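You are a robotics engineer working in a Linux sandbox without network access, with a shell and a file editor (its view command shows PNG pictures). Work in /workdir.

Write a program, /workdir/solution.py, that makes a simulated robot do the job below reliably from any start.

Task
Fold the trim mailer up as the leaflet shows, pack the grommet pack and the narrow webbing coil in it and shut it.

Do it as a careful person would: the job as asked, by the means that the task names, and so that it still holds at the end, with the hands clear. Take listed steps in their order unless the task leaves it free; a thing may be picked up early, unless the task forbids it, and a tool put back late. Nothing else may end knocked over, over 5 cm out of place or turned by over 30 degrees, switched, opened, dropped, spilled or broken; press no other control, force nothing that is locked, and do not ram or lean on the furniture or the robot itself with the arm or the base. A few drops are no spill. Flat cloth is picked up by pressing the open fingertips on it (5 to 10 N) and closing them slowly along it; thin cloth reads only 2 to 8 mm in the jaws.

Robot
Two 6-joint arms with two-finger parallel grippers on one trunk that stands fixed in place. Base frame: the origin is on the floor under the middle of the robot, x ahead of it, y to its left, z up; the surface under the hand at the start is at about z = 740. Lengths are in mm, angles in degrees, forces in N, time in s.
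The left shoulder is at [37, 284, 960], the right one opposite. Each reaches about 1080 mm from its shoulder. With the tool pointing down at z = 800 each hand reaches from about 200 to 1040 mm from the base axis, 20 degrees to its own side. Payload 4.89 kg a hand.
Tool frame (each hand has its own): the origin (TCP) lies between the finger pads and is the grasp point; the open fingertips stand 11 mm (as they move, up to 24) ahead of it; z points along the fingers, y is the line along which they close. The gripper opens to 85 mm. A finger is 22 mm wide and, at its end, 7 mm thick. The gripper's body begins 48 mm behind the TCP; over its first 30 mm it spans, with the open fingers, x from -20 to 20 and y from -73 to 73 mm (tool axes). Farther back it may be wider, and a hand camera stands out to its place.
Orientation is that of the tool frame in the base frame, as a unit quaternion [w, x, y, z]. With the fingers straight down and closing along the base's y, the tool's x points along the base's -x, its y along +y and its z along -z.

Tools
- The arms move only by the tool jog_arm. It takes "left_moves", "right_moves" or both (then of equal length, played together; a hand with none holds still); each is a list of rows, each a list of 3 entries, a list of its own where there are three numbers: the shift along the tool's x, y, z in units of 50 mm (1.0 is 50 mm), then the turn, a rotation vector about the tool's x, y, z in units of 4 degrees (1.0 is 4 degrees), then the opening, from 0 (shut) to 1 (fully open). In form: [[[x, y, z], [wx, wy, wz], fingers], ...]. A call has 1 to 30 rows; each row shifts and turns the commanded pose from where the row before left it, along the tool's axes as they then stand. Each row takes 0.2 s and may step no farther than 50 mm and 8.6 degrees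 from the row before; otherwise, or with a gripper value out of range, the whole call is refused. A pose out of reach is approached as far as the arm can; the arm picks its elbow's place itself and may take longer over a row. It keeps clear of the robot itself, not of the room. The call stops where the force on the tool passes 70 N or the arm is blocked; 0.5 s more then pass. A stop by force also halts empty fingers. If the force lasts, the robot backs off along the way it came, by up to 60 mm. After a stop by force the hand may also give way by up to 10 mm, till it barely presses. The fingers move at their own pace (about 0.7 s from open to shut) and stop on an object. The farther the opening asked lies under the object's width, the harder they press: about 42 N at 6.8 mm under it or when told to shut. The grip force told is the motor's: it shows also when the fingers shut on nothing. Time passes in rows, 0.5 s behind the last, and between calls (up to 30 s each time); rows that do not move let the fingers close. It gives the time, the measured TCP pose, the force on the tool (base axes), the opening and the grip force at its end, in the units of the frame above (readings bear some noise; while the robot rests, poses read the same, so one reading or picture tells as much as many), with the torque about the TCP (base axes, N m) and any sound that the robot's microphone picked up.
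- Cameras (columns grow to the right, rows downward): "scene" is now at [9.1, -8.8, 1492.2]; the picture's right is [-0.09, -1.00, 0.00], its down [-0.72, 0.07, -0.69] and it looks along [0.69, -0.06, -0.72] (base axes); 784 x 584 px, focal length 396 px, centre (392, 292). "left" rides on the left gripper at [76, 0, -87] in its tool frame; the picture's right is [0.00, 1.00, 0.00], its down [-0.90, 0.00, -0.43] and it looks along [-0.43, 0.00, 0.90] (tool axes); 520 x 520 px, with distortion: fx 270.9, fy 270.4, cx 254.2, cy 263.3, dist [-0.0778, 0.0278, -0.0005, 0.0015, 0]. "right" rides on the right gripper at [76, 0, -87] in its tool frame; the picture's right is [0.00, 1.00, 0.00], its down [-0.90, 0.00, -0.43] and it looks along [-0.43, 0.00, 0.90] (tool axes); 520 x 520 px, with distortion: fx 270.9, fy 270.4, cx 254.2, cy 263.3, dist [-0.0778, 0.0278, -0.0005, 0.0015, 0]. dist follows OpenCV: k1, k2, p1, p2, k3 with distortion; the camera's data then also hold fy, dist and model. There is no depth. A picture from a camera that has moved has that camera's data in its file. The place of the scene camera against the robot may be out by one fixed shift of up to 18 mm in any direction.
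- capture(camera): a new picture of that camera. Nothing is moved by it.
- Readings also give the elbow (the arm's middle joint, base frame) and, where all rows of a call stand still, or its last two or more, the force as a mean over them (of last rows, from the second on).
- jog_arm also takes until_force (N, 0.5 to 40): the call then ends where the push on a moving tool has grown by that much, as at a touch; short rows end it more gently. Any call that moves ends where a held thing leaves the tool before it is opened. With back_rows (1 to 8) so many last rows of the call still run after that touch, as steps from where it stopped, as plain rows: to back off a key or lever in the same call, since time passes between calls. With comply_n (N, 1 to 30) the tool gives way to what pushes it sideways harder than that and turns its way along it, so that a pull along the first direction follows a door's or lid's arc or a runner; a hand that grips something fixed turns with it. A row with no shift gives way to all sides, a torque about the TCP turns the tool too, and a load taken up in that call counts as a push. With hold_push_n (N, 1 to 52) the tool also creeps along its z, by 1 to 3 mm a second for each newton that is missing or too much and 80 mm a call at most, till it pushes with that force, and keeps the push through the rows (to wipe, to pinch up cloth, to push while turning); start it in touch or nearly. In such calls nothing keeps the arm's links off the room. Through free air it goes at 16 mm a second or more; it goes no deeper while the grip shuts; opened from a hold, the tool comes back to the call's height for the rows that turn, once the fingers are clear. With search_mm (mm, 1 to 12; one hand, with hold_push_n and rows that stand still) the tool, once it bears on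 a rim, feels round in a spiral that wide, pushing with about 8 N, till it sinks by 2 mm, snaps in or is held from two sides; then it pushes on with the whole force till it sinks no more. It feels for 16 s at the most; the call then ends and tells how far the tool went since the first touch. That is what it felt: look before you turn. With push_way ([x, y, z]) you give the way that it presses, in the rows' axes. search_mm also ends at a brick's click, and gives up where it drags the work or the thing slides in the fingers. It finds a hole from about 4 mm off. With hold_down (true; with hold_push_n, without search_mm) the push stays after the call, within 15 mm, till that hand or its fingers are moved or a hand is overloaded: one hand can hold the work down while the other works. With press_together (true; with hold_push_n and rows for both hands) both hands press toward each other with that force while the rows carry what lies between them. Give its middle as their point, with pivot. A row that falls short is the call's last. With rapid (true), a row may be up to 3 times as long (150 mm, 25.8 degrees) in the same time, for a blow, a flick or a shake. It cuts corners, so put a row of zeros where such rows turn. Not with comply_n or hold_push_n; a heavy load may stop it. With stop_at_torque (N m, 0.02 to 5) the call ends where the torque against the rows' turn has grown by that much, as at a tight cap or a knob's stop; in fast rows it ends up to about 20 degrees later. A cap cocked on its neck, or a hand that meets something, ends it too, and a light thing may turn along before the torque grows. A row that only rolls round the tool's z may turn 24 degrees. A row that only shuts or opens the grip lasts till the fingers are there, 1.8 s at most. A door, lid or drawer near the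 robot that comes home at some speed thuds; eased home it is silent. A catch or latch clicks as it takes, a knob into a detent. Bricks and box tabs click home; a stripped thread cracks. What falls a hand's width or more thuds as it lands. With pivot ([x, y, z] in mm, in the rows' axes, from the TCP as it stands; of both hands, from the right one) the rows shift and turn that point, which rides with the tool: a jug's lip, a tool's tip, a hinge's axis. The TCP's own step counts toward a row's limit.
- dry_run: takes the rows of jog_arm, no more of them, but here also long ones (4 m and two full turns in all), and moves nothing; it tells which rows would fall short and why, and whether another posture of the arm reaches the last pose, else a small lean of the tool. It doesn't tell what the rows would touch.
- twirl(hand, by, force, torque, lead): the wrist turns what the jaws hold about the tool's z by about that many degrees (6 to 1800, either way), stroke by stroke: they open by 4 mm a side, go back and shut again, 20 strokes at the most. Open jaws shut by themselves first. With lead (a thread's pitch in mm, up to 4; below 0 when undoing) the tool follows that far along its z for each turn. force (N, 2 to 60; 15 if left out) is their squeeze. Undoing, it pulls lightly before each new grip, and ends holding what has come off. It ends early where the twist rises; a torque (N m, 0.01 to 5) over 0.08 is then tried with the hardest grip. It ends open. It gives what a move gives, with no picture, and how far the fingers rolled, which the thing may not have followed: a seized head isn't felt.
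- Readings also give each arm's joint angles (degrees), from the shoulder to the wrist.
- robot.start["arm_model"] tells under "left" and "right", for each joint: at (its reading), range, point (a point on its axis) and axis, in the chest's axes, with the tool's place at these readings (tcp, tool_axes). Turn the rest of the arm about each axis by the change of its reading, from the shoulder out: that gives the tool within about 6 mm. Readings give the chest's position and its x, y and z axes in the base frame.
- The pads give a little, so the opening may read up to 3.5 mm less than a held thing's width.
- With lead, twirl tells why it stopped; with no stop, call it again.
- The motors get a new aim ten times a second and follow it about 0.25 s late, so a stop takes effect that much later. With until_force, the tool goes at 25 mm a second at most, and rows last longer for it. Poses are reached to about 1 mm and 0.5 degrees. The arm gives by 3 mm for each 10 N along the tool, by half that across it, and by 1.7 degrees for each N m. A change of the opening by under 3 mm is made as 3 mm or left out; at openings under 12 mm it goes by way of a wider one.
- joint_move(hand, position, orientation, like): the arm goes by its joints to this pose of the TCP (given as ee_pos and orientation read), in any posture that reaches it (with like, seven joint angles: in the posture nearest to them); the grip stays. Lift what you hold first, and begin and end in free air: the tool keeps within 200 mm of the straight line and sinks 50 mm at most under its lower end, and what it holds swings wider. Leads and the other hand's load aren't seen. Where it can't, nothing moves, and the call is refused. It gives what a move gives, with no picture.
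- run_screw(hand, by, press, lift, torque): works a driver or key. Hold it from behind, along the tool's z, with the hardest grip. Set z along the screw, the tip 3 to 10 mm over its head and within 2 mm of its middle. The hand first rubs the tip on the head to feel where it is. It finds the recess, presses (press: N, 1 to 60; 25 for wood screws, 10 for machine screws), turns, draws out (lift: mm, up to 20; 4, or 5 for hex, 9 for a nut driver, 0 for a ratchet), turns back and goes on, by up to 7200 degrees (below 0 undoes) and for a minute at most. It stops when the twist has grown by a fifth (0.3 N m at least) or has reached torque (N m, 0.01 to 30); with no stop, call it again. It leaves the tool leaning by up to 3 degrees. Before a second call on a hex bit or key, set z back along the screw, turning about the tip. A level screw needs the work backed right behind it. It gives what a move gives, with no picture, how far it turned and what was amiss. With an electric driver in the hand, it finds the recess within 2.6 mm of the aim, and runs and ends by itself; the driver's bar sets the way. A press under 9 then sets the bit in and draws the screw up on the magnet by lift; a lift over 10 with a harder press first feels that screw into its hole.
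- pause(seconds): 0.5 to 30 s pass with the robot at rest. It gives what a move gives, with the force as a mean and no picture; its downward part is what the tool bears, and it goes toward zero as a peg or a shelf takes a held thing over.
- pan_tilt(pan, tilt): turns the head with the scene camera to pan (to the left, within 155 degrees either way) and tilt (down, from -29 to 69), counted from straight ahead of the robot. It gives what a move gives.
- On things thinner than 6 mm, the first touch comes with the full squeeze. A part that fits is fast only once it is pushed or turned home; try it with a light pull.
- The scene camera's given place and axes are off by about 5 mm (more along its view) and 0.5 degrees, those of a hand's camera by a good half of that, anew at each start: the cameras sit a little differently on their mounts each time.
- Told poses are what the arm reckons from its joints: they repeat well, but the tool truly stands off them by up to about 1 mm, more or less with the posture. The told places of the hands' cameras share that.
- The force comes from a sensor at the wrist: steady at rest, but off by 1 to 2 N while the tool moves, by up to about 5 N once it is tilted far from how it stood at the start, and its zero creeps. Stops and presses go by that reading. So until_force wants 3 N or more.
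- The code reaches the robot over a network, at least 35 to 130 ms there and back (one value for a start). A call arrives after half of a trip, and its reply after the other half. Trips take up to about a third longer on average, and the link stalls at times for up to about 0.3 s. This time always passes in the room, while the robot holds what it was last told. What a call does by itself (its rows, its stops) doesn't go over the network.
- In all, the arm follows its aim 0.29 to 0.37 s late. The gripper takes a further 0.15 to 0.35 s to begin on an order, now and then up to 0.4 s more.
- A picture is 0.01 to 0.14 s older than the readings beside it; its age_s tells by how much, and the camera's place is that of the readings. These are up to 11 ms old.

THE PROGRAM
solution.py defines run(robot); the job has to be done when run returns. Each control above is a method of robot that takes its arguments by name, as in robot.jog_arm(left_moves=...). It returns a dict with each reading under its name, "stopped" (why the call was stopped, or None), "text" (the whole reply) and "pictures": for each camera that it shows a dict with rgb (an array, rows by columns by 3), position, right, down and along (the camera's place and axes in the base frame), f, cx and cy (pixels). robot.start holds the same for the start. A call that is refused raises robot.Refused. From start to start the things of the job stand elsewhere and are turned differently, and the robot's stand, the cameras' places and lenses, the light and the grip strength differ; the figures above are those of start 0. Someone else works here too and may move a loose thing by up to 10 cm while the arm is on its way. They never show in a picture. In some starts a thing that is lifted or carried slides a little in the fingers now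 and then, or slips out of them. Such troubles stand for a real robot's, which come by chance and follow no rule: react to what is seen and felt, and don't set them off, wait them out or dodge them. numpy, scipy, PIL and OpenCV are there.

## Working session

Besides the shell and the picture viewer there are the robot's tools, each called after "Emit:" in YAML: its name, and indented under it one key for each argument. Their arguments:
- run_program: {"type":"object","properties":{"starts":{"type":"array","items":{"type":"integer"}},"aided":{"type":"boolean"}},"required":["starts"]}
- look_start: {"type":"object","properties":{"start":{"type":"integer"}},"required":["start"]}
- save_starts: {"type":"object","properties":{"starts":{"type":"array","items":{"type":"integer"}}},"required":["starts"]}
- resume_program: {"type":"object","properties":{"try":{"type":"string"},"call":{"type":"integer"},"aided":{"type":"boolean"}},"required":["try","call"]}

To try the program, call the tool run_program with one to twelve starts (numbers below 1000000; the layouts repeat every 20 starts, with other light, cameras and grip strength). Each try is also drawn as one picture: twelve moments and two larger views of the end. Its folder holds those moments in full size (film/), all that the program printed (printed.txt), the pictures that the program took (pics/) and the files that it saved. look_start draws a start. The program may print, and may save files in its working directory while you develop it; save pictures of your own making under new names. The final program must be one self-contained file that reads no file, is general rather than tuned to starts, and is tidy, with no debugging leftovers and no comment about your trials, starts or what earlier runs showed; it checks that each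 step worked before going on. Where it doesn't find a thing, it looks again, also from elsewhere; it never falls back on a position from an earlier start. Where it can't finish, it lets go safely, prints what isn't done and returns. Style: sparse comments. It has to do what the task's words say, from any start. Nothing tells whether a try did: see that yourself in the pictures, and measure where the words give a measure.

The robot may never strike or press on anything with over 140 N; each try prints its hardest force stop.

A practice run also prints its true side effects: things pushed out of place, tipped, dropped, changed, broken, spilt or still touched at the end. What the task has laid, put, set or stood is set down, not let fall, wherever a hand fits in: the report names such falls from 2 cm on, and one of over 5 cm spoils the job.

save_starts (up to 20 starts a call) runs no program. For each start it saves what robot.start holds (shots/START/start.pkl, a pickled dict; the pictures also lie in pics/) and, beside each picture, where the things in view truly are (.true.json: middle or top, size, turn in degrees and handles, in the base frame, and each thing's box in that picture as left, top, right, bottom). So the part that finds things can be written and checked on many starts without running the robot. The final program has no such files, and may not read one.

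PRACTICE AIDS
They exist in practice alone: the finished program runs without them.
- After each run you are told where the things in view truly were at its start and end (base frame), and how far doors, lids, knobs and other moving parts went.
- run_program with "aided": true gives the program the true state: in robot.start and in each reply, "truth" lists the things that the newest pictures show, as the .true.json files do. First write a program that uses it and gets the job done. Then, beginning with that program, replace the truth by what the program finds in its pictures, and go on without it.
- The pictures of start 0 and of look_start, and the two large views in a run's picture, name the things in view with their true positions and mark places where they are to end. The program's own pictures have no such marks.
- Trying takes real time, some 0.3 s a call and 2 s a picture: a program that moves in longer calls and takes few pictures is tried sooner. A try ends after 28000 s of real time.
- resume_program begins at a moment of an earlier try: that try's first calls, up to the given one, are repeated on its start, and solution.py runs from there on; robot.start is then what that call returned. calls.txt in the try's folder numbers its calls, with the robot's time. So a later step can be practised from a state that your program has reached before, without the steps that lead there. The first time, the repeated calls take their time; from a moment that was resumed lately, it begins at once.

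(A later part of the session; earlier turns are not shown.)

Emit:
run_program:
  starts: [1010,1011,1012,1013,1014,1015,1016,1017,1018,1019]

```text
start 1010: the program ran to its end; ended at 511 s after 290 calls; force stops 0; side effects: none; picture: runs/059_start1010/film.png
truly, at the start (base frame, mm): trim mailer middle [726.0, 7.0, 741.0], turned -100.0 degrees; grommet pack middle [918.0, -275.0, 748.0], turned -109.0 degrees; trim mailer inside top [730.0, 6.0, 743.0], turned -100.0 degrees; narrow webbing coil middle [861.0, 225.0, 748.0], turned -125.0 degrees; trim mailer right inner wall middle [695.0, -177.0, 741.0], turned to 0.0 degrees (shut 90.0, open 0.0); trim mailer right front ear middle [624.0, -92.0, 741.0], turned to -0.0 degrees (shut 90.0, open 0.0); trim mailer right wall top middle [700.0, -146.0, 741.0], turned to 0.0 degrees (shut 90.0, open 0.0); trim mailer right outer wall middle [705.0, -114.0, 741.0], turned to -0.0 degrees (shut 90.0, open 0.0); trim mailer left front ear middle [662.0, 134.0, 741.0], turned to -0.0 degrees (shut 90.0, open 0.0); trim mailer left inner wall middle [757.0, 191.0, 741.0], turned to 0.0 degrees (shut 90.0, open 0.0); trim mailer left wall top middle [752.0, 159.0, 741.0], turned to 0.0 degrees (shut 90.0, open 0.0); trim mailer left outer wall middle [746.0, 128.0, 741.0], turned to -0.0 degrees (shut 90.0, open 0.0); trim mailer right back ear middle [790.0, -120.0, 741.0], turned to 0.0 degrees (shut 90.0, open 0.0); trim mailer front wall middle [642.0, 21.0, 741.0], turned to 0.0 degrees (shut 90.0, open 0.0); trim mailer left back ear middle [828.0, 106.0, 741.0], turned to 0.0 degrees (shut 90.0, open 0.0); trim mailer right lid wing middle [876.0, -124.0, 741.0], turned to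 0.0 degrees (shut 90.0, open 0.0)
truly, at the end (base frame, mm): trim mailer middle [658.0, 7.0, 741.0], turned -89.0 degrees; trim mailer right wall top middle [659.0, -83.0, 799.0], turned to 91.8 degrees (shut 90.0, open 0.0); trim mailer left wall top middle [657.0, 97.0, 799.0], turned to 91.4 degrees (shut 90.0, open 0.0); trim mailer right outer wall middle [659.0, -87.0, 771.0], turned to 89.5 degrees (shut 90.0, open 0.0); trim mailer left outer wall middle [657.0, 100.0, 771.0], turned to 89.5 degrees (shut 90.0, open 0.0); trim mailer right lid wing middle [658.0, -76.0, 778.0], turned to 88.9 degrees (shut 90.0, open 0.0); trim mailer left lid wing middle [656.0, 89.0, 778.0], turned to 88.9 degrees (shut 90.0, open 0.0); trim mailer right inner wall middle [659.0, -80.0, 771.0], turned to 87.4 degrees (shut 90.0, open 0.0); trim mailer left inner wall middle [657.0, 93.0, 771.0], turned to 87.9 degrees (shut 90.0, open 0.0); trim mailer lid middle [658.0, 7.0, 799.0], turned to 89.4 degrees (shut 90.0, open 0.0); trim mailer tuck flap middle [604.0, 6.0, 773.0], turned to 90.2 degrees (shut 90.0, open 0.0); trim mailer front wall middle [601.0, 6.0, 770.0], turned to 89.2 degrees (shut 90.0, open 0.0); trim mailer back wall middle [714.0, 7.0, 771.0], turned to 91.1 degrees (shut 90.0, open 0.0)
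truly, parts that move: trim mailer right inner wall turns from 90 (shut) to 0 (open) degrees: 0 at the start, 0 to 109.1 on the way, 87.4 at the end; trim mailer right front ear turns from 90 (shut) to 0 (open) degrees: -0 at the start, -8.2 to 158.8 on the way, 89.5 at the end; trim mailer right wall top turns from 90 (shut) to 0 (open) degrees: 0 at the start, 0 to 98.6 on the way, 91.8 at the end; trim mailer right outer wall turns from 90 (shut) to 0 (open) degrees: -0 at the start, -0 to 90.5 on the way, 89.5 at the end; trim mailer left front ear turns from 90 (shut) to 0 (open) degrees: -0 at the start, -8.2 to 158.9 on the way, 89.5 at the end; trim mailer left inner wall turns from 90 (shut) to 0 (open) degrees: 0 at the start, 0 to 114.4 on the way, 87.9 at the end; trim mailer left wall top turns from 90 (shut) to 0 (open) degrees: 0 at the start, 0 to 93.3 on the way, 91.4 at the end; trim mailer left outer wall turns from 90 (shut) to 0 (open) degrees: -0 at the start, -0 to 90.6 on the way, 89.5 at the end

start 1011: the program ran to its end; ended at 545 s after 299 calls; force stops 0; side effects: none; picture: runs/059_start1011/film.png
truly, at the start (base frame, mm): trim mailer middle [736.0, 57.0, 741.0], turned -89.0 degrees; grommet pack middle [856.0, -204.0, 748.0], turned -73.0 degrees; trim mailer inside top [740.0, 57.0, 743.0], turned -89.0 degrees; narrow webbing coil middle [979.0, 309.0, 748.0], turned 103.0 degrees; trim mailer right inner wall middle [738.0, -130.0, 741.0], turned to 0.0 degrees (shut 90.0, open 0.0); trim mailer right front ear middle [653.0, -59.0, 741.0], turned to -0.0 degrees (shut 90.0, open 0.0); trim mailer right wall top middle [738.0, -98.0, 741.0], turned to 0.0 degrees (shut 90.0, open 0.0); trim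 mailer right outer wall middle [738.0, -66.0, 741.0], turned to -0.0 degrees (shut 90.0, open 0.0); trim mailer left front ear middle [650.0, 170.0, 741.0], turned to -0.0 degrees (shut 90.0, open 0.0); trim mailer left inner wall middle [733.0, 244.0, 741.0], turned to 0.0 degrees (shut 90.0, open 0.0); trim mailer left wall top middle [734.0, 212.0, 741.0], turned to 0.0 degrees (shut 90.0, open 0.0); trim mailer right back ear middle [822.0, -57.0, 741.0], turned to 0.0 degrees (shut 90.0, open 0.0); trim mailer left outer wall middle [734.0, 179.0, 741.0], turned to -0.0 degrees (shut 90.0, open 0.0); trim mailer front wall middle [651.0, 56.0, 741.0], turned to 0.0 degrees (shut 90.0, open 0.0); trim mailer left back ear middle [818.0, 173.0, 741.0], turned to 0.0 degrees (shut 90.0, open 0.0); trim mailer right lid wing middle [908.0, -44.0, 741.0], turned to 0.0 degrees (shut 90.0, open 0.0)
truly, at the end (base frame, mm): trim mailer left wall top middle [658.0, 89.0, 799.0], turned to 91.5 degrees (shut 90.0, open 0.0); trim mailer right wall top middle [658.0, -92.0, 799.0], turned to 91.6 degrees (shut 90.0, open 0.0); trim mailer left outer wall middle [658.0, 92.0, 771.0], turned to 89.5 degrees (shut 90.0, open 0.0); trim mailer right outer wall middle [658.0, -95.0, 771.0], turned to 89.5 degrees (shut 90.0, open 0.0); trim mailer left lid wing middle [658.0, 81.0, 777.0], turned to 88.9 degrees (shut 90.0, open 0.0); trim mailer left inner wall middle [658.0, 85.0, 771.0], turned to 87.8 degrees (shut 90.0, open 0.0); trim mailer right lid wing middle [658.0, -84.0, 777.0], turned to 88.9 degrees (shut 90.0, open 0.0); trim mailer right inner wall middle [658.0, -88.0, 771.0], turned to 87.7 degrees (shut 90.0, open 0.0); trim mailer lid middle [658.0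, -2.0, 798.0], turned to 90.3 degrees (shut 90.0, open 0.0); trim mailer tuck flap middle [604.0, -1.0, 771.0], turned to 89.3 degrees (shut 90.0, open 0.0); trim mailer front wall middle [601.0, -1.0, 770.0], turned to 89.2 degrees (shut 90.0, open 0.0); trim mailer back wall middle [714.0, -2.0, 771.0], turned to 91.2 degrees (shut 90.0, open 0.0)
truly, parts that move: trim mailer right inner wall turns from 90 (shut) to 0 (open) degrees: 0 at the start, 0 to 109.4 on the way, 87.7 at the end; trim mailer right front ear turns from 90 (shut) to 0 (open) degrees: -0 at the start, -11.1 to 156.1 on the way, 89.5 at the end; trim mailer right wall top turns from 90 (shut) to 0 (open) degrees: 0 at the start, 0 to 99.3 on the way, 91.6 at the end; trim mailer right outer wall turns from 90 (shut) to 0 (open) degrees: -0 at the start, -0 to 90.5 on the way, 89.5 at the end; trim mailer left front ear turns from 90 (shut) to 0 (open) degrees: -0 at the start, -11.1 to 157.8 on the way, 89.5 at the end; trim mailer left inner wall turns from 90 (shut) to 0 (open) degrees: 0 at the start, 0 to 111 on the way, 87.8 at the end; trim mailer left wall top turns from 90 (shut) to 0 (open) degrees: 0 at the start, 0 to 93.5 on the way, 91.5 at the end; trim mailer right back ear turns from 90 (shut) to 0 (open) degrees: 0 at the start, -12.5 to 156 on the way, 89.5 at the end

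start 1012: the program ran to its end; ended at 502 s after 285 calls; force stops 0; side effects: none; picture: runs/059_start1012/film.png
truly, at the start (base frame, mm): trim mailer middle [722.0, -8.0, 741.0], turned -57.0 degrees; grommet pack middle [784.0, -384.0, 748.0], turned 83.0 degrees; trim mailer inside top [725.0, -6.0, 743.0], turned -57.0 degrees; narrow webbing coil middle [818.0, 298.0, 748.0], turned -154.0 degrees; trim mailer left back ear middle [729.0, 134.0, 741.0], turned to 0.0 degrees (shut 90.0, open 0.0); trim mailer left inner wall middle [619.0, 148.0, 741.0], turned to 0.0 degrees (shut 90.0, open 0.0); trim mailer left wall top middle [637.0, 121.0, 741.0], turned to 0.0 degrees (shut 90.0, open 0.0); trim mailer left outer wall middle [655.0, 94.0, 741.0], turned to -0.0 degrees (shut 90.0, open 0.0); trim mailer left lid wing middle [807.0, 172.0, 741.0], turned to 0.0 degrees (shut 90.0, open 0.0); trim mailer right front ear middle [715.0, -150.0, 741.0], turned to -0.0 degrees (shut 90.0, open 0.0); trim mailer front wall middle [651.0, -55.0, 741.0], turned to 0.0 degrees (shut 90.0, open 0.0); trim mailer back wall middle [794.0, 40.0, 741.0], turned to -0.0 degrees (shut 90.0, open 0.0); trim mailer left front ear middle [589.0, 42.0, 741.0], turned to -0.0 degrees (shut 90.0, open 0.0); trim mailer right outer wall middle [790.0, -110.0, 741.0], turned to -0.0 degrees (shut 90.0, open 0.0); trim mailer lid middle [863.0, 86.0, 741.0], turned to -0.0 degrees (shut 90.0, open 0.0); trim mailer right wall top middle [807.0, -137.0, 741.0], turned to 0.0 degrees (shut 90.0, open 0.0)
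truly, at the end (base frame, mm): trim mailer right wall top middle [654.0, -90.0, 799.0], turned to 91.5 degrees (shut 90.0, open 0.0); trim mailer left wall top middle [650.0, 91.0, 799.0], turned to 91.7 degrees (shut 90.0, open 0.0); trim mailer right outer wall middle [654.0, -93.0, 771.0], turned to 89.5 degrees (shut 90.0, open 0.0); trim mailer left outer wall middle [650.0, 94.0, 771.0], turned to 89.5 degrees (shut 90.0, open 0.0); trim mailer left lid wing middle [650.0, 83.0, 777.0], turned to 88.9 degrees (shut 90.0, open 0.0); trim mailer right lid wing middle [654.0, -82.0, 777.0], turned to 89.3 degrees (shut 90.0, open 0.0); trim mailer right inner wall middle [654.0, -86.0, 771.0], turned to 87.8 degrees (shut 90.0, open 0.0); trim mailer left inner wall middle [650.0, 87.0, 771.0], turned to 87.6 degrees (shut 90.0, open 0.0); trim mailer lid middle [653.0, 0.0, 798.0], turned to 90.0 degrees (shut 90.0, open 0.0); trim mailer tuck flap middle [598.0, -1.0, 772.0], turned to 89.5 degrees (shut 90.0, open 0.0); trim mailer front wall middle [595.0, -1.0, 770.0], turned to 89.2 degrees (shut 90.0, open 0.0); trim mailer back wall middle [708.0, 2.0, 771.0], turned to 91.2 degrees (shut 90.0, open 0.0)
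truly, parts that move: trim mailer left back ear turns from 90 (shut) to 0 (open) degrees: 0 at the start, -0.9 to 158.7 on the way, 89.5 at the end; trim mailer left inner wall turns from 90 (shut) to 0 (open) degrees: 0 at the start, 0 to 109.8 on the way, 87.6 at the end; trim mailer left wall top turns from 90 (shut) to 0 (open) degrees: 0 at the start, 0 to 93.7 on the way, 91.7 at the end; trim mailer left outer wall turns from 90 (shut) to 0 (open) degrees: -0 at the start, -0 to 90.8 on the way, 89.5 at the end; trim mailer left lid wing turns from 90 (shut) to 0 (open) degrees: 0 at the start, 0 to 153.6 on the way, 88.9 at the end; trim mailer right front ear turns from 90 (shut) to 0 (open) degrees: -0 at the start, -10.4 to 158.3 on the way, 89.5 at the end; trim mailer front wall turns from 90 (shut) to 0 (open) degrees: 0 at the start, -3 to 139.8 on the way, 89.2 at the end; trim mailer back wall turns from 90 (shut) to 0 (open) degrees: -0 at the start, -0.2 to 141.1 on the way, 91.2 at the end

start 1013: the program ran to its end; ended at 537 s after 314 calls; force stops 0; side effects: none; picture: runs/059_start1013/film.png
truly, at the start (base frame, mm): trim mailer middle [699.0, -1.0, 741.0], turned -63.0 degrees; grommet pack middle [839.0, -225.0, 748.0], turned 83.0 degrees; trim mailer inside top [702.0, 1.0, 743.0], turned -63.0 degrees; narrow webbing coil middle [708.0, 278.0, 748.0], turned -68.0 degrees; trim mailer left inner wall middle [614.0, 165.0, 741.0], turned to 0.0 degrees (shut 90.0, open 0.0); trim mailer left lid wing middle [804.0, 168.0, 741.0], turned to 0.0 degrees (shut 90.0, open 0.0); trim mailer left back ear middle [722.0, 140.0, 741.0], turned to 0.0 degrees (shut 90.0, open 0.0); trim mailer left wall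 top middle [629.0, 137.0, 741.0], turned to 0.0 degrees (shut 90.0, open 0.0); trim mailer left outer wall middle [643.0, 108.0, 741.0], turned to -0.0 degrees (shut 90.0, open 0.0); trim mailer right front ear middle [676.0, -141.0, 741.0], turned to -0.0 degrees (shut 90.0, open 0.0); trim mailer right inner wall middle [783.0, -167.0, 741.0], turned to 0.0 degrees (shut 90.0, open 0.0); trim mailer right wall top middle [769.0, -139.0, 741.0], turned to 0.0 degrees (shut 90.0, open 0.0); trim mailer right outer wall middle [754.0, -110.0, 741.0], turned to -0.0 degrees (shut 90.0, open 0.0); trim mailer lid middle [850.0, 76.0, 741.0], turned to -0.0 degrees (shut 90.0, open 0.0); trim mailer left front ear middle [572.0, 63.0, 741.0], turned to -0.0 degrees (shut 90.0, open 0.0); trim mailer back wall middle [775.0, 38.0, 741.0], turned to -0.0 degrees (shut 90.0, open 0.0)
truly, at the end (base frame, mm): trim mailer middle [656.0, 0.0, 741.0], turned -90.0 degrees; trim mailer right wall top middle [656.0, -90.0, 799.0], turned to 91.5 degrees (shut 90.0, open 0.0); trim mailer left wall top middle [657.0, 90.0, 799.0], turned to 91.6 degrees (shut 90.0, open 0.0); trim mailer right outer wall middle [656.0, -94.0, 771.0], turned to 89.5 degrees (shut 90.0, open 0.0); trim mailer left outer wall middle [657.0, 94.0, 771.0], turned to 89.5 degrees (shut 90.0, open 0.0); trim mailer right lid wing middle [655.0, -82.0, 778.0], turned to 88.9 degrees (shut 90.0, open 0.0); trim mailer right inner wall middle [656.0, -86.0, 771.0], turned to 87.8 degrees (shut 90.0, open 0.0); trim mailer left lid wing middle [656.0, 82.0, 778.0], turned to 88.9 degrees (shut 90.0, open 0.0); trim mailer left inner wall middle [657.0, 86.0, 771.0], turned to 87.7 degrees (shut 90.0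, open 0.0); trim mailer lid middle [657.0, 0.0, 799.0], turned to 89.1 degrees (shut 90.0, open 0.0); trim mailer tuck flap middle [602.0, 0.0, 774.0], turned to 90.5 degrees (shut 90.0, open 0.0); trim mailer front wall middle [599.0, 0.0, 770.0], turned to 89.3 degrees (shut 90.0, open 0.0); trim mailer back wall middle [712.0, 0.0, 771.0], turned to 91.1 degrees (shut 90.0, open 0.0)
truly, parts that move: trim mailer left inner wall turns from 90 (shut) to 0 (open) degrees: 0 at the start, 0 to 110.1 on the way, 87.7 at the end; trim mailer left lid wing turns from 90 (shut) to 0 (open) degrees: 0 at the start, 0 to 153.9 on the way, 88.9 at the end; trim mailer left back ear turns from 90 (shut) to 0 (open) degrees: 0 at the start, -0.9 to 161.1 on the way, 89.5 at the end; trim mailer left wall top turns from 90 (shut) to 0 (open) degrees: 0 at the start, 0 to 93.2 on the way, 91.6 at the end; trim mailer left outer wall turns from 90 (shut) to 0 (open) degrees: -0 at the start, -0 to 90.6 on the way, 89.5 at the end; trim mailer right front ear turns from 90 (shut) to 0 (open) degrees: -0 at the start, -12.2 to 157.9 on the way, 89.5 at the end; trim mailer right inner wall turns from 90 (shut) to 0 (open) degrees: 0 at the start, 0 to 111.1 on the way, 87.8 at the end; trim mailer right wall top turns from 90 (shut) to 0 (open) degrees: 0 at the start, 0 to 98.7 on the way, 91.5 at the end

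start 1014: the program ran to its end; ended at 525 s after 312 calls; force stops 0; side effects: none; picture: runs/059_start1014/film.png
truly, at the start (base frame, mm): trim mailer middle [727.0, -114.0, 741.0], turned -76.0 degrees; grommet pack middle [850.0, -407.0, 748.0], turned 66.0 degrees; trim mailer inside top [731.0, -113.0, 743.0], turned -76.0 degrees; narrow webbing coil middle [818.0, 207.0, 748.0], turned 129.0 degrees; trim mailer left inner wall middle [682.0, 67.0, 741.0], turned to 0.0 degrees (shut 90.0, open 0.0); trim mailer left wall top middle [690.0, 36.0, 741.0], turned to 0.0 degrees (shut 90.0, open 0.0); trim mailer left front ear middle [618.0, -23.0, 741.0], turned to -0.0 degrees (shut 90.0, open 0.0); trim mailer left outer wall middle [698.0, 5.0, 741.0], turned to -0.0 degrees (shut 90.0, open 0.0); trim mailer left back ear middle [781.0, 18.0, 741.0], turned to 0.0 degrees (shut 90.0, open 0.0); trim mailer right front ear middle [673.0, -246.0, 741.0], turned to -0.0 degrees (shut 90.0, open 0.0); trim mailer front wall middle [645.0, -134.0, 741.0], turned to 0.0 degrees (shut 90.0, open 0.0); trim mailer right inner wall middle [772.0, -295.0, 741.0], turned to 0.0 degrees (shut 90.0, open 0.0); trim mailer right wall top middle [765.0, -264.0, 741.0], turned to 0.0 degrees (shut 90.0, open 0.0); trim mailer left lid wing middle [868.0, 27.0, 741.0], turned to 0.0 degrees (shut 90.0, open 0.0); trim mailer right outer wall middle [757.0, -233.0, 741.0], turned to -0.0 degrees (shut 90.0, open 0.0); trim mailer back wall middle [811.0, -93.0, 741.0], turned to -0.0 degrees (shut 90.0, open 0.0)
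truly, at the end (base frame, mm): trim mailer middle [653.0, 1.0, 741.0], turned -88.0 degrees; trim mailer right wall top middle [657.0, -89.0, 799.0], turned to 91.9 degrees (shut 90.0, open 0.0); trim mailer left wall top middle [650.0, 91.0, 799.0], turned to 91.8 degrees (shut 90.0, open 0.0); trim mailer right outer wall middle [657.0, -93.0, 771.0], turned to 89.5 degrees (shut 90.0, open 0.0); trim mailer right lid wing middle [656.0, -82.0, 778.0], turned to 88.8 degrees (shut 90.0, open 0.0); trim mailer left outer wall middle [650.0, 94.0, 771.0], turned to 89.5 degrees (shut 90.0, open 0.0); trim mailer right inner wall middle [656.0, -86.0, 771.0], turned to 87.3 degrees (shut 90.0, open 0.0); trim mailer left lid wing middle [650.0, 83.0, 778.0], turned to 88.8 degrees (shut 90.0, open 0.0); trim mailer left inner wall middle [650.0, 87.0, 771.0], turned to 87.5 degrees (shut 90.0, open 0.0); trim mailer lid middle [654.0, 1.0, 800.0], turned to 88.7 degrees (shut 90.0, open 0.0); trim mailer tuck flap middle [599.0, -1.0, 774.0], turned to 90.9 degrees (shut 90.0, open 0.0); trim mailer front wall middle [597.0, -1.0, 770.0], turned to 89.2 degrees (shut 90.0, open 0.0); trim mailer back wall middle [709.0, 3.0, 771.0], turned to 91.2 degrees (shut 90.0, open 0.0)
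truly, parts that move: trim mailer left inner wall turns from 90 (shut) to 0 (open) degrees: 0 at the start, 0 to 109.4 on the way, 87.5 at the end; trim mailer left wall top turns from 90 (shut) to 0 (open) degrees: 0 at the start, 0 to 93.5 on the way, 91.8 at the end; trim mailer left front ear turns from 90 (shut) to 0 (open) degrees: -0 at the start, -10.4 to 157.4 on the way, 89.5 at the end; trim mailer left outer wall turns from 90 (shut) to 0 (open) degrees: -0 at the start, -0 to 90.7 on the way, 89.5 at the end; trim mailer left back ear turns from 90 (shut) to 0 (open) degrees: 0 at the start, -0.8 to 156.1 on the way, 89.5 at the end; trim mailer right front ear turns from 90 (shut) to 0 (open) degrees: -0 at the start, -10.4 to 160.4 on the way, 89.5 at the end; trim mailer front wall turns from 90 (shut) to 0 (open) degrees: 0 at the start, -2.8 to 139.8 on the way, 89.2 at the end; trim mailer right inner wall turns from 90 (shut) to 0 (open) degrees: 0 at the start, 0 to 108.8 on the way, 87.3 at the end

start 1015: the program ran to its end; ended at 630 s after 374 calls; force stops 0; side effects: none; picture: runs/059_start1015/film.png
truly, at the start (base frame, mm): trim mailer middle [809.0, -31.0, 741.0], turned 98.0 degrees; grommet pack middle [773.0, -347.0, 748.0], turned -116.0 degrees; trim mailer inside top [805.0, -32.0, 743.0], turned 98.0 degrees; narrow webbing coil middle [906.0, 212.0, 748.0], turned 126.0 degrees; trim mailer right inner wall middle [784.0, 154.0, 741.0], turned to 0.0 degrees (shut 90.0, open 0.0); trim mailer right back ear middle [710.0, 71.0, 741.0], turned to 0.0 degrees (shut 90.0, open 0.0); trim mailer right wall top middle [788.0, 122.0, 741.0], turned to 0.0 degrees (shut 90.0, open 0.0); trim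 mailer right lid wing middle [626.0, 48.0, 741.0], turned to 0.0 degrees (shut 90.0, open 0.0); trim mailer right outer wall middle [793.0, 90.0, 741.0], turned to -0.0 degrees (shut 90.0, open 0.0); trim mailer left lid wing middle [654.0, -156.0, 741.0], turned to 0.0 degrees (shut 90.0, open 0.0); trim mailer tuck flap middle [562.0, -65.0, 741.0], turned to -0.0 degrees (shut 90.0, open 0.0); trim mailer lid middle [641.0, -54.0, 741.0], turned to -0.0 degrees (shut 90.0, open 0.0); trim mailer right front ear middle [877.0, 94.0, 741.0], turned to -0.0 degrees (shut 90.0, open 0.0); trim mailer left back ear middle [741.0, -156.0, 741.0], turned to 0.0 degrees (shut 90.0, open 0.0); trim mailer back wall middle [724.0, -43.0, 741.0], turned to -0.0 degrees (shut 90.0, open 0.0)
truly, at the end (base frame, mm): trim mailer middle [655.0, 0.0, 741.0], turned -91.0 degrees; trim mailer left wall top middle [657.0, 90.0, 799.0], turned to 91.5 degrees (shut 90.0, open 0.0); trim mailer right wall top middle [653.0, -91.0, 799.0], turned to 91.9 degrees (shut 90.0, open 0.0); trim mailer left outer wall middle [658.0, 93.0, 771.0], turned to 89.5 degrees (shut 90.0, open 0.0); trim mailer right outer wall middle [653.0, -94.0, 771.0], turned to 89.5 degrees (shut 90.0, open 0.0); trim mailer left lid wing middle [657.0, 82.0, 778.0], turned to 88.9 degrees (shut 90.0, open 0.0); trim mailer right lid wing middle [653.0, -83.0, 778.0], turned to 88.9 degrees (shut 90.0, open 0.0); trim mailer left inner wall middle [657.0, 86.0, 771.0], turned to 87.8 degrees (shut 90.0, open 0.0); trim mailer right inner wall middle [654.0, -87.0, 771.0], turned to 87.4 degrees (shut 90.0, open 0.0); trim mailer lid middle [656.0, 0.0, 799.0], turned to 89.4 degrees (shut 90.0, open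 0.0); trim mailer tuck flap middle [602.0, 1.0, 773.0], turned to 90.2 degrees (shut 90.0, open 0.0); trim mailer front wall middle [599.0, 1.0, 770.0], turned to 89.2 degrees (shut 90.0, open 0.0); trim mailer back wall middle [711.0, -2.0, 771.0], turned to 91.2 degrees (shut 90.0, open 0.0)
truly, parts that move: trim mailer right inner wall turns from 90 (shut) to 0 (open) degrees: 0 at the start, 0 to 108.2 on the way, 87.4 at the end; trim mailer right back ear turns from 90 (shut) to 0 (open) degrees: 0 at the start, -12.8 to 155.7 on the way, 89.5 at the end; trim mailer right wall top turns from 90 (shut) to 0 (open) degrees: 0 at the start, 0 to 98.8 on the way, 91.9 at the end; trim mailer right lid wing turns from 90 (shut) to 0 (open) degrees: 0 at the start, 0 to 153.9 on the way, 88.9 at the end; trim mailer right outer wall turns from 90 (shut) to 0 (open) degrees: -0 at the start, -0 to 90.4 on the way, 89.5 at the end; trim mailer left lid wing turns from 90 (shut) to 0 (open) degrees: 0 at the start, 0 to 152.5 on the way, 88.9 at the end; trim mailer tuck flap turns from 90 (shut) to 0 (open) degrees: -0 at the start, -0.9 to 120.5 on the way, 90.2 at the end; trim mailer lid turns from 90 (shut) to 0 (open) degrees: -0 at the start, -4 to 89.4 on the way, 89.4 at the end

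start 1016: the program ran to its end; ended at 506 s after 294 calls; force stops 0; side effects: none; picture: runs/059_start1016/film.png
truly, at the start (base frame, mm): trim mailer middle [715.0, 60.0, 741.0], turned -92.0 degrees; grommet pack middle [916.0, -247.0, 748.0], turned 18.0 degrees; trim mailer inside top [719.0, 60.0, 743.0], turned -92.0 degrees; narrow webbing coil middle [916.0, 291.0, 748.0], turned 93.0 degrees; trim mailer left front ear middle [635.0, 178.0, 741.0], turned to -0.0 degrees (shut 90.0, open 0.0); trim mailer left inner wall middle [722.0, 247.0, 741.0], turned to 0.0 degrees (shut 90.0, open 0.0); trim mailer left wall top middle [721.0, 215.0, 741.0], turned to 0.0 degrees (shut 90.0, open 0.0); trim mailer left outer wall middle [720.0, 182.0, 741.0], turned to -0.0 degrees (shut 90.0, open 0.0); trim mailer right inner wall middle [708.0, -127.0, 741.0], turned to 0.0 degrees (shut 90.0, open 0.0); trim mailer right wall top middle [709.0, -95.0, 741.0], turned to 0.0 degrees (shut 90.0, open 0.0); trim mailer right front ear middle [627.0, -52.0, 741.0], turned to -0.0 degrees (shut 90.0, open 0.0); trim mailer right outer wall middle [710.0, -62.0, 741.0], turned to -0.0 degrees (shut 90.0, open 0.0); trim mailer front wall middle [630.0, 63.0, 741.0], turned to 0.0 degrees (shut 90.0, open 0.0); trim mailer left back ear middle [803.0, 172.0, 741.0], turned to 0.0 degrees (shut 90.0, open 0.0); trim mailer right back ear middle [795.0, -58.0, 741.0], turned to 0.0 degrees (shut 90.0, open 0.0); trim mailer back wall middle [801.0, 57.0, 741.0], turned to -0.0 degrees (shut 90.0, open 0.0)
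truly, at the end (base frame, mm): trim mailer middle [655.0, 11.0, 741.0], turned -88.0 degrees; trim mailer right wall top middle [658.0, -79.0, 799.0], turned to 91.8 degrees (shut 90.0, open 0.0); trim mailer left wall top middle [653.0, 102.0, 799.0], turned to 91.5 degrees (shut 90.0, open 0.0); trim mailer right outer wall middle [658.0, -82.0, 771.0], turned to 89.5 degrees (shut 90.0, open 0.0); trim mailer left outer wall middle [653.0, 105.0, 771.0], turned to 89.5 degrees (shut 90.0, open 0.0); trim mailer right lid wing middle [657.0, -71.0, 778.0], turned to 89.3 degrees (shut 90.0, open 0.0); trim mailer right inner wall middle [658.0, -75.0, 771.0], turned to 87.4 degrees (shut 90.0, open 0.0); trim mailer left lid wing middle [653.0, 94.0, 778.0], turned to 88.9 degrees (shut 90.0, open 0.0); trim mailer left inner wall middle [653.0, 98.0, 771.0], turned to 87.8 degrees (shut 90.0, open 0.0); trim mailer lid middle [656.0, 11.0, 799.0], turned to 89.4 degrees (shut 90.0, open 0.0); trim mailer tuck flap middle [601.0, 10.0, 773.0], turned to 90.1 degrees (shut 90.0, open 0.0); trim mailer front wall middle [598.0, 10.0, 770.0], turned to 89.2 degrees (shut 90.0, open 0.0); trim mailer back wall middle [711.0, 13.0, 771.0], turned to 91.2 degrees (shut 90.0, open 0.0)
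truly, parts that move: trim mailer left front ear turns from 90 (shut) to 0 (open) degrees: -0 at the start, -10.6 to 158.8 on the way, 89.5 at the end; trim mailer left inner wall turns from 90 (shut) to 0 (open) degrees: 0 at the start, 0 to 110.2 on the way, 87.8 at the end; trim mailer left wall top turns from 90 (shut) to 0 (open) degrees: 0 at the start, 0 to 93.5 on the way, 91.5 at the end; trim mailer left outer wall turns from 90 (shut) to 0 (open) degrees: -0 at the start, -0 to 90.5 on the way, 89.5 at the end; trim mailer right inner wall turns from 90 (shut) to 0 (open) degrees: 0 at the start, 0 to 110.5 on the way, 87.4 at the end; trim mailer right wall top turns from 90 (shut) to 0 (open) degrees: 0 at the start, 0 to 99.3 on the way, 91.8 at the end; trim mailer right front ear turns from 90 (shut) to 0 (open) degrees: -0 at the start, -10.6 to 158.1 on the way, 89.5 at the end; trim mailer right outer wall turns from 90 (shut) to 0 (open) degrees: -0 at the start, -0 to 90.5 on the way, 89.5 at the end

start 1017: the program ran to its end; ended at 573 s after 334 calls; force stops 0; side effects: none; picture: runs/059_start1017/film.png
truly, at the start (base frame, mm): trim mailer middle [768.0, 76.0, 741.0], turned 153.0 degrees; grommet pack middle [940.0, -302.0, 748.0], turned 87.0 degrees; trim mailer inside top [766.0, 72.0, 743.0], turned 153.0 degrees; narrow webbing coil middle [829.0, 324.0, 748.0], turned -113.0 degrees; trim mailer right front ear middle [704.0, 202.0, 741.0], turned to -0.0 degrees (shut 90.0, open 0.0); trim mailer right inner wall middle [602.0, 160.0, 741.0], turned to 0.0 degrees (shut 90.0, open 0.0); trim mailer right wall top middle [630.0, 145.0, 741.0], turned to 0.0 degrees (shut 90.0, open 0.0); trim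 mailer right outer wall middle [659.0, 131.0, 741.0], turned to -0.0 degrees (shut 90.0, open 0.0); trim mailer front wall middle [807.0, 152.0, 741.0], turned to 0.0 degrees (shut 90.0, open 0.0); trim mailer right back ear middle [628.0, 52.0, 741.0], turned to 0.0 degrees (shut 90.0, open 0.0); trim mailer left front ear middle [909.0, 99.0, 741.0], turned to -0.0 degrees (shut 90.0, open 0.0); trim mailer back wall middle [729.0, -1.0, 741.0], turned to -0.0 degrees (shut 90.0, open 0.0)
truly, at the end (base frame, mm): trim mailer left wall top middle [661.0, 97.0, 799.0], turned to 91.6 degrees (shut 90.0, open 0.0); trim mailer right wall top middle [660.0, -83.0, 799.0], turned to 91.9 degrees (shut 90.0, open 0.0); trim mailer left outer wall middle [661.0, 101.0, 771.0], turned to 89.5 degrees (shut 90.0, open 0.0); trim mailer right outer wall middle [660.0, -86.0, 771.0], turned to 89.5 degrees (shut 90.0, open 0.0); trim mailer left lid wing middle [661.0, 90.0, 777.0], turned to 88.9 degrees (shut 90.0, open 0.0); trim mailer left inner wall middle [661.0, 94.0, 771.0], turned to 87.7 degrees (shut 90.0, open 0.0); trim mailer right lid wing middle [660.0, -75.0, 777.0], turned to 88.9 degrees (shut 90.0, open 0.0); trim mailer right inner wall middle [660.0, -79.0, 771.0], turned to 87.4 degrees (shut 90.0, open 0.0); trim mailer lid middle [661.0, 7.0, 798.0], turned to 90.5 degrees (shut 90.0, open 0.0); trim mailer tuck flap middle [607.0, 8.0, 771.0], turned to 89.1 degrees (shut 90.0, open 0.0); trim mailer front wall middle [604.0, 8.0, 770.0], turned to 89.1 degrees (shut 90.0, open 0.0); trim mailer back wall middle [716.0, 7.0, 771.0], turned to 91.2 degrees (shut 90.0, open 0.0)
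truly, parts that move: trim mailer right front ear turns from 90 (shut) to 0 (open) degrees: -0 at the start, -9.9 to 156.1 on the way, 89.5 at the end; trim mailer right inner wall turns from 90 (shut) to 0 (open) degrees: 0 at the start, 0 to 110.1 on the way, 87.4 at the end; trim mailer right wall top turns from 90 (shut) to 0 (open) degrees: 0 at the start, 0 to 98.6 on the way, 91.9 at the end; trim mailer right outer wall turns from 90 (shut) to 0 (open) degrees: -0 at the start, -0 to 90.5 on the way, 89.5 at the end; trim mailer front wall turns from 90 (shut) to 0 (open) degrees: 0 at the start, -2.9 to 139.6 on the way, 89.1 at the end; trim mailer right back ear turns from 90 (shut) to 0 (open) degrees: 0 at the start, -12.7 to 154.2 on the way, 89.5 at the end; trim mailer left front ear turns from 90 (shut) to 0 (open) degrees: -0 at the start, -9.9 to 161.6 on the way, 89.5 at the end; trim mailer back wall turns from 90 (shut) to 0 (open) degrees: -0 at the start, -0.2 to 141.2 on the way, 91.2 at the end

start 1018: the program ran to its end; ended at 635 s after 387 calls; force stops 0; side effects: none; picture: runs/059_start1018/film.png
truly, at the start (base frame, mm): trim mailer middle [781.0, 3.0, 741.0], turned 156.0 degrees; grommet pack middle [931.0, -197.0, 748.0], turned -61.0 degrees; trim mailer inside top [779.0, -1.0, 743.0], turned 156.0 degrees; narrow webbing coil middle [926.0, 150.0, 748.0], turned -36.0 degrees; trim mailer tuck flap middle [681.0, -226.0, 741.0], turned to -0.0 degrees (shut 90.0, open 0.0); trim mailer lid middle [713.0, -152.0, 741.0], turned to -0.0 degrees (shut 90.0, open 0.0); trim mailer left lid wing middle [807.0, -194.0, 741.0], turned to 0.0 degrees (shut 90.0, open 0.0); trim mailer right inner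 wall middle [610.0, 78.0, 741.0], turned to 0.0 degrees (shut 90.0, open 0.0); trim mailer right front ear middle [709.0, 126.0, 741.0], turned to -0.0 degrees (shut 90.0, open 0.0); trim mailer right lid wing middle [618.0, -112.0, 741.0], turned to 0.0 degrees (shut 90.0, open 0.0); trim mailer right wall top middle [639.0, 65.0, 741.0], turned to 0.0 degrees (shut 90.0, open 0.0); trim mailer right outer wall middle [668.0, 52.0, 741.0], turned to -0.0 degrees (shut 90.0, open 0.0); trim mailer back wall middle [746.0, -76.0, 741.0], turned to -0.0 degrees (shut 90.0, open 0.0); trim mailer left back ear middle [852.0, -120.0, 741.0], turned to 0.0 degrees (shut 90.0, open 0.0); trim mailer right back ear middle [642.0, -28.0, 741.0], turned to 0.0 degrees (shut 90.0, open 0.0); trim mailer front wall middle [815.0, 81.0, 741.0], turned to 0.0 degrees (shut 90.0, open 0.0)
truly, at the end (base frame, mm): trim mailer middle [655.0, 5.0, 741.0], turned -90.0 degrees; trim mailer right wall top middle [655.0, -85.0, 799.0], turned to 91.8 degrees (shut 90.0, open 0.0); trim mailer left wall top middle [656.0, 95.0, 799.0], turned to 91.8 degrees (shut 90.0, open 0.0); trim mailer right outer wall middle [655.0, -89.0, 771.0], turned to 89.5 degrees (shut 90.0, open 0.0); trim mailer left outer wall middle [656.0, 98.0, 771.0], turned to 89.5 degrees (shut 90.0, open 0.0); trim mailer right lid wing middle [654.0, -77.0, 778.0], turned to 88.9 degrees (shut 90.0, open 0.0); trim mailer left lid wing middle [655.0, 87.0, 778.0], turned to 88.9 degrees (shut 90.0, open 0.0); trim mailer right inner wall middle [655.0, -81.0, 771.0], turned to 87.5 degrees (shut 90.0, open 0.0); trim mailer left inner wall middle [656.0, 91.0, 771.0], turned to 87.5 degrees (shut 90.0,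 open 0.0); trim mailer lid middle [656.0, 5.0, 800.0], turned to 88.8 degrees (shut 90.0, open 0.0); trim mailer tuck flap middle [601.0, 5.0, 774.0], turned to 90.8 degrees (shut 90.0, open 0.0); trim mailer front wall middle [598.0, 5.0, 770.0], turned to 89.2 degrees (shut 90.0, open 0.0); trim mailer back wall middle [711.0, 5.0, 771.0], turned to 91.2 degrees (shut 90.0, open 0.0)
truly, parts that move: trim mailer tuck flap turns from 90 (shut) to 0 (open) degrees: -0 at the start, -0.6 to 114.6 on the way, 90.8 at the end; trim mailer lid turns from 90 (shut) to 0 (open) degrees: -0 at the start, -3.1 to 88.8 on the way, 88.8 at the end; trim mailer left lid wing turns from 90 (shut) to 0 (open) degrees: 0 at the start, 0 to 149.8 on the way, 88.9 at the end; trim mailer right inner wall turns from 90 (shut) to 0 (open) degrees: 0 at the start, 0 to 109.8 on the way, 87.5 at the end; trim mailer right front ear turns from 90 (shut) to 0 (open) degrees: -0 at the start, -9 to 157.6 on the way, 89.5 at the end; trim mailer right lid wing turns from 90 (shut) to 0 (open) degrees: 0 at the start, 0 to 155.8 on the way, 88.9 at the end; trim mailer right wall top turns from 90 (shut) to 0 (open) degrees: 0 at the start, 0 to 99.4 on the way, 91.8 at the end; trim mailer right outer wall turns from 90 (shut) to 0 (open) degrees: -0 at the start, -0 to 90.5 on the way, 89.5 at the end

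start 1019: the program ran to its end; ended at 632 s after 386 calls; force stops 0; side effects: none; picture: runs/059_start1019/film.png
truly, at the start (base frame, mm): trim mailer middle [763.0, -52.0, 741.0], turned 34.0 degrees; grommet pack middle [852.0, -241.0, 748.0], turned 45.0 degrees; trim mailer inside top [761.0, -49.0, 743.0], turned 34.0 degrees; narrow webbing coil middle [667.0, 276.0, 748.0], turned 125.0 degrees; trim mailer tuck flap middle [624.0, 155.0, 741.0], turned to -0.0 degrees (shut 90.0, open 0.0); trim mailer right lid wing middle [754.0, 147.0, 741.0], turned to 0.0 degrees (shut 90.0, open 0.0); trim mailer lid middle [669.0, 89.0, 741.0], turned to -0.0 degrees (shut 90.0, open 0.0); trim mailer left front ear middle [715.0, -186.0, 741.0], turned to -0.0 degrees (shut 90.0, open 0.0); trim mailer left inner wall middle [609.0, -156.0, 741.0], turned to 0.0 degrees (shut 90.0, open 0.0); trim mailer left wall top middle [635.0, -138.0, 741.0], turned to 0.0 degrees (shut 90.0, open 0.0); trim mailer left outer wall middle [662.0, -120.0, 741.0], turned to -0.0 degrees (shut 90.0, open 0.0); trim mailer right back ear middle [812.0, 82.0, 741.0], turned to 0.0 degrees (shut 90.0, open 0.0); trim mailer back wall middle [716.0, 19.0, 741.0], turned to -0.0 degrees (shut 90.0, open 0.0); trim mailer left lid wing middle [583.0, 32.0, 741.0], turned to 0.0 degrees (shut 90.0, open 0.0); trim mailer front wall middle [811.0, -123.0, 741.0], turned to 0.0 degrees (shut 90.0, open 0.0); trim mailer left back ear middle [621.0, -46.0, 741.0], turned to 0.0 degrees (shut 90.0, open 0.0)
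truly, at the end (base frame, mm): trim mailer middle [657.0, -1.0, 741.0], turned -90.0 degrees; trim mailer left wall top middle [656.0, 89.0, 799.0], turned to 92.0 degrees (shut 90.0, open 0.0); trim mailer right wall top middle [657.0, -92.0, 799.0], turned to 92.2 degrees (shut 90.0, open 0.0); trim mailer left outer wall middle [656.0, 92.0, 771.0], turned to 89.5 degrees (shut 90.0, open 0.0); trim mailer right outer wall middle [657.0, -95.0, 771.0], turned to 89.5 degrees (shut 90.0, open 0.0); trim mailer left lid wing middle [656.0, 81.0, 777.0], turned to 88.9 degrees (shut 90.0, open 0.0); trim mailer left inner wall middle [656.0, 85.0, 771.0], turned to 87.3 degrees (shut 90.0, open 0.0); trim mailer right lid wing middle [657.0, -84.0, 777.0], turned to 88.9 degrees (shut 90.0, open 0.0); trim mailer right inner wall middle [657.0, -88.0, 771.0], turned to 87.1 degrees (shut 90.0, open 0.0); trim mailer lid middle [657.0, -1.0, 799.0], turned to 89.7 degrees (shut 90.0, open 0.0); trim mailer tuck flap middle [603.0, -2.0, 772.0], turned to 89.8 degrees (shut 90.0, open 0.0); trim mailer front wall middle [600.0, -2.0, 770.0], turned to 89.2 degrees (shut 90.0, open 0.0); trim mailer back wall middle [713.0, -1.0, 771.0], turned to 91.2 degrees (shut 90.0, open 0.0)
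truly, parts that move: trim mailer tuck flap turns from 90 (shut) to 0 (open) degrees: -0 at the start, -0.6 to 117.5 on the way, 89.8 at the end; trim mailer right lid wing turns from 90 (shut) to 0 (open) degrees: 0 at the start, 0 to 151.7 on the way, 88.9 at the end; trim mailer lid turns from 90 (shut) to 0 (open) degrees: -0 at the start, -3.5 to 89.7 on the way, 89.7 at the end; trim mailer left front ear turns from 90 (shut) to 0 (open) degrees: -0 at the start, -7.3 to 162.6 on the way, 89.5 at the end; trim mailer left inner wall turns from 90 (shut) to 0 (open) degrees: 0 at the start, 0 to 112.9 on the way, 87.3 at the end; trim mailer left wall top turns from 90 (shut) to 0 (open) degrees: 0 at the start, -0.4 to 93.6 on the way, 92 at the end; trim mailer left outer wall turns from 90 (shut) to 0 (open) degrees: -0 at the start, -3 to 90.9 on the way, 89.5 at the end; trim mailer right back ear turns from 90 (shut) to 0 (open) degrees: 0 at the start, -13 to 153.7 on the way, 89.5 at the end
```

```bash
cd /workdir; cp solution.py dev/good_059.py; cp -r src /tmp/src_059; tail -n 5 runs/059_*/printed.txt | grep -v '^$' | head -30; ls runs/059_start1019/pics | grep png | tail -24 | tr '\n' ' '
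cat > dev/inside.py <<'E'
import sys,glob,numpy as np
from PIL import Image, ImageDraw
ims=[]
for d in sorted(glob.glob('/workdir/runs/%s_*'%sys.argv[1])):
    sc=sorted(glob.glob(d+'/pics/*_scene.png'))
    a=Image.open(sc[-2]).convert('RGB').crop((290,130,510,370)); b=Image.open(sc[-1]).convert('RGB').crop((290,130,510,370))
    im=Image.new('RGB',(440,240)); im.paste(a,(0,0)); im.paste(b,(220,0)); ImageDraw.Draw(im).text((3,3),d.split('start')[-1],fill=(255,0,0)); ims.append(np.array(im))
while len(ims)%3: ims.append(np.zeros_like(ims[0]))
Image.fromarray(np.vstack([np.hstack(ims[i:i+3]) for i in range(0,len(ims),3)])).save('/workdir/z.png')
E
python3 dev/inside.py 059
```

```text
==> runs/059_start1010/printed.txt <==
==> runs/059_start1011/printed.txt <==
==> runs/059_start1012/printed.txt <==
==> runs/059_start1013/printed.txt <==
==> runs/059_start1014/printed.txt <==
==> runs/059_start1015/printed.txt <==
==> runs/059_start1016/printed.txt <==
==> runs/059_start1017/printed.txt <==
==> runs/059_start1018/printed.txt <==
==> runs/059_start1019/printed.txt <==
324_right.png 325_scene.png 327_right.png 336_left.png 337_right.png 338_scene.png 340_right.png 351_left.png 352_right.png 353_scene.png 355_left.png 366_left.png 367_right.png 368_scene.png 379_left.png 380_right.png 381_scene.png 392_left.png 393_right.png 394_scene.png 396_left.png 419_left.png 420_right.png 421_scene.png 
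```

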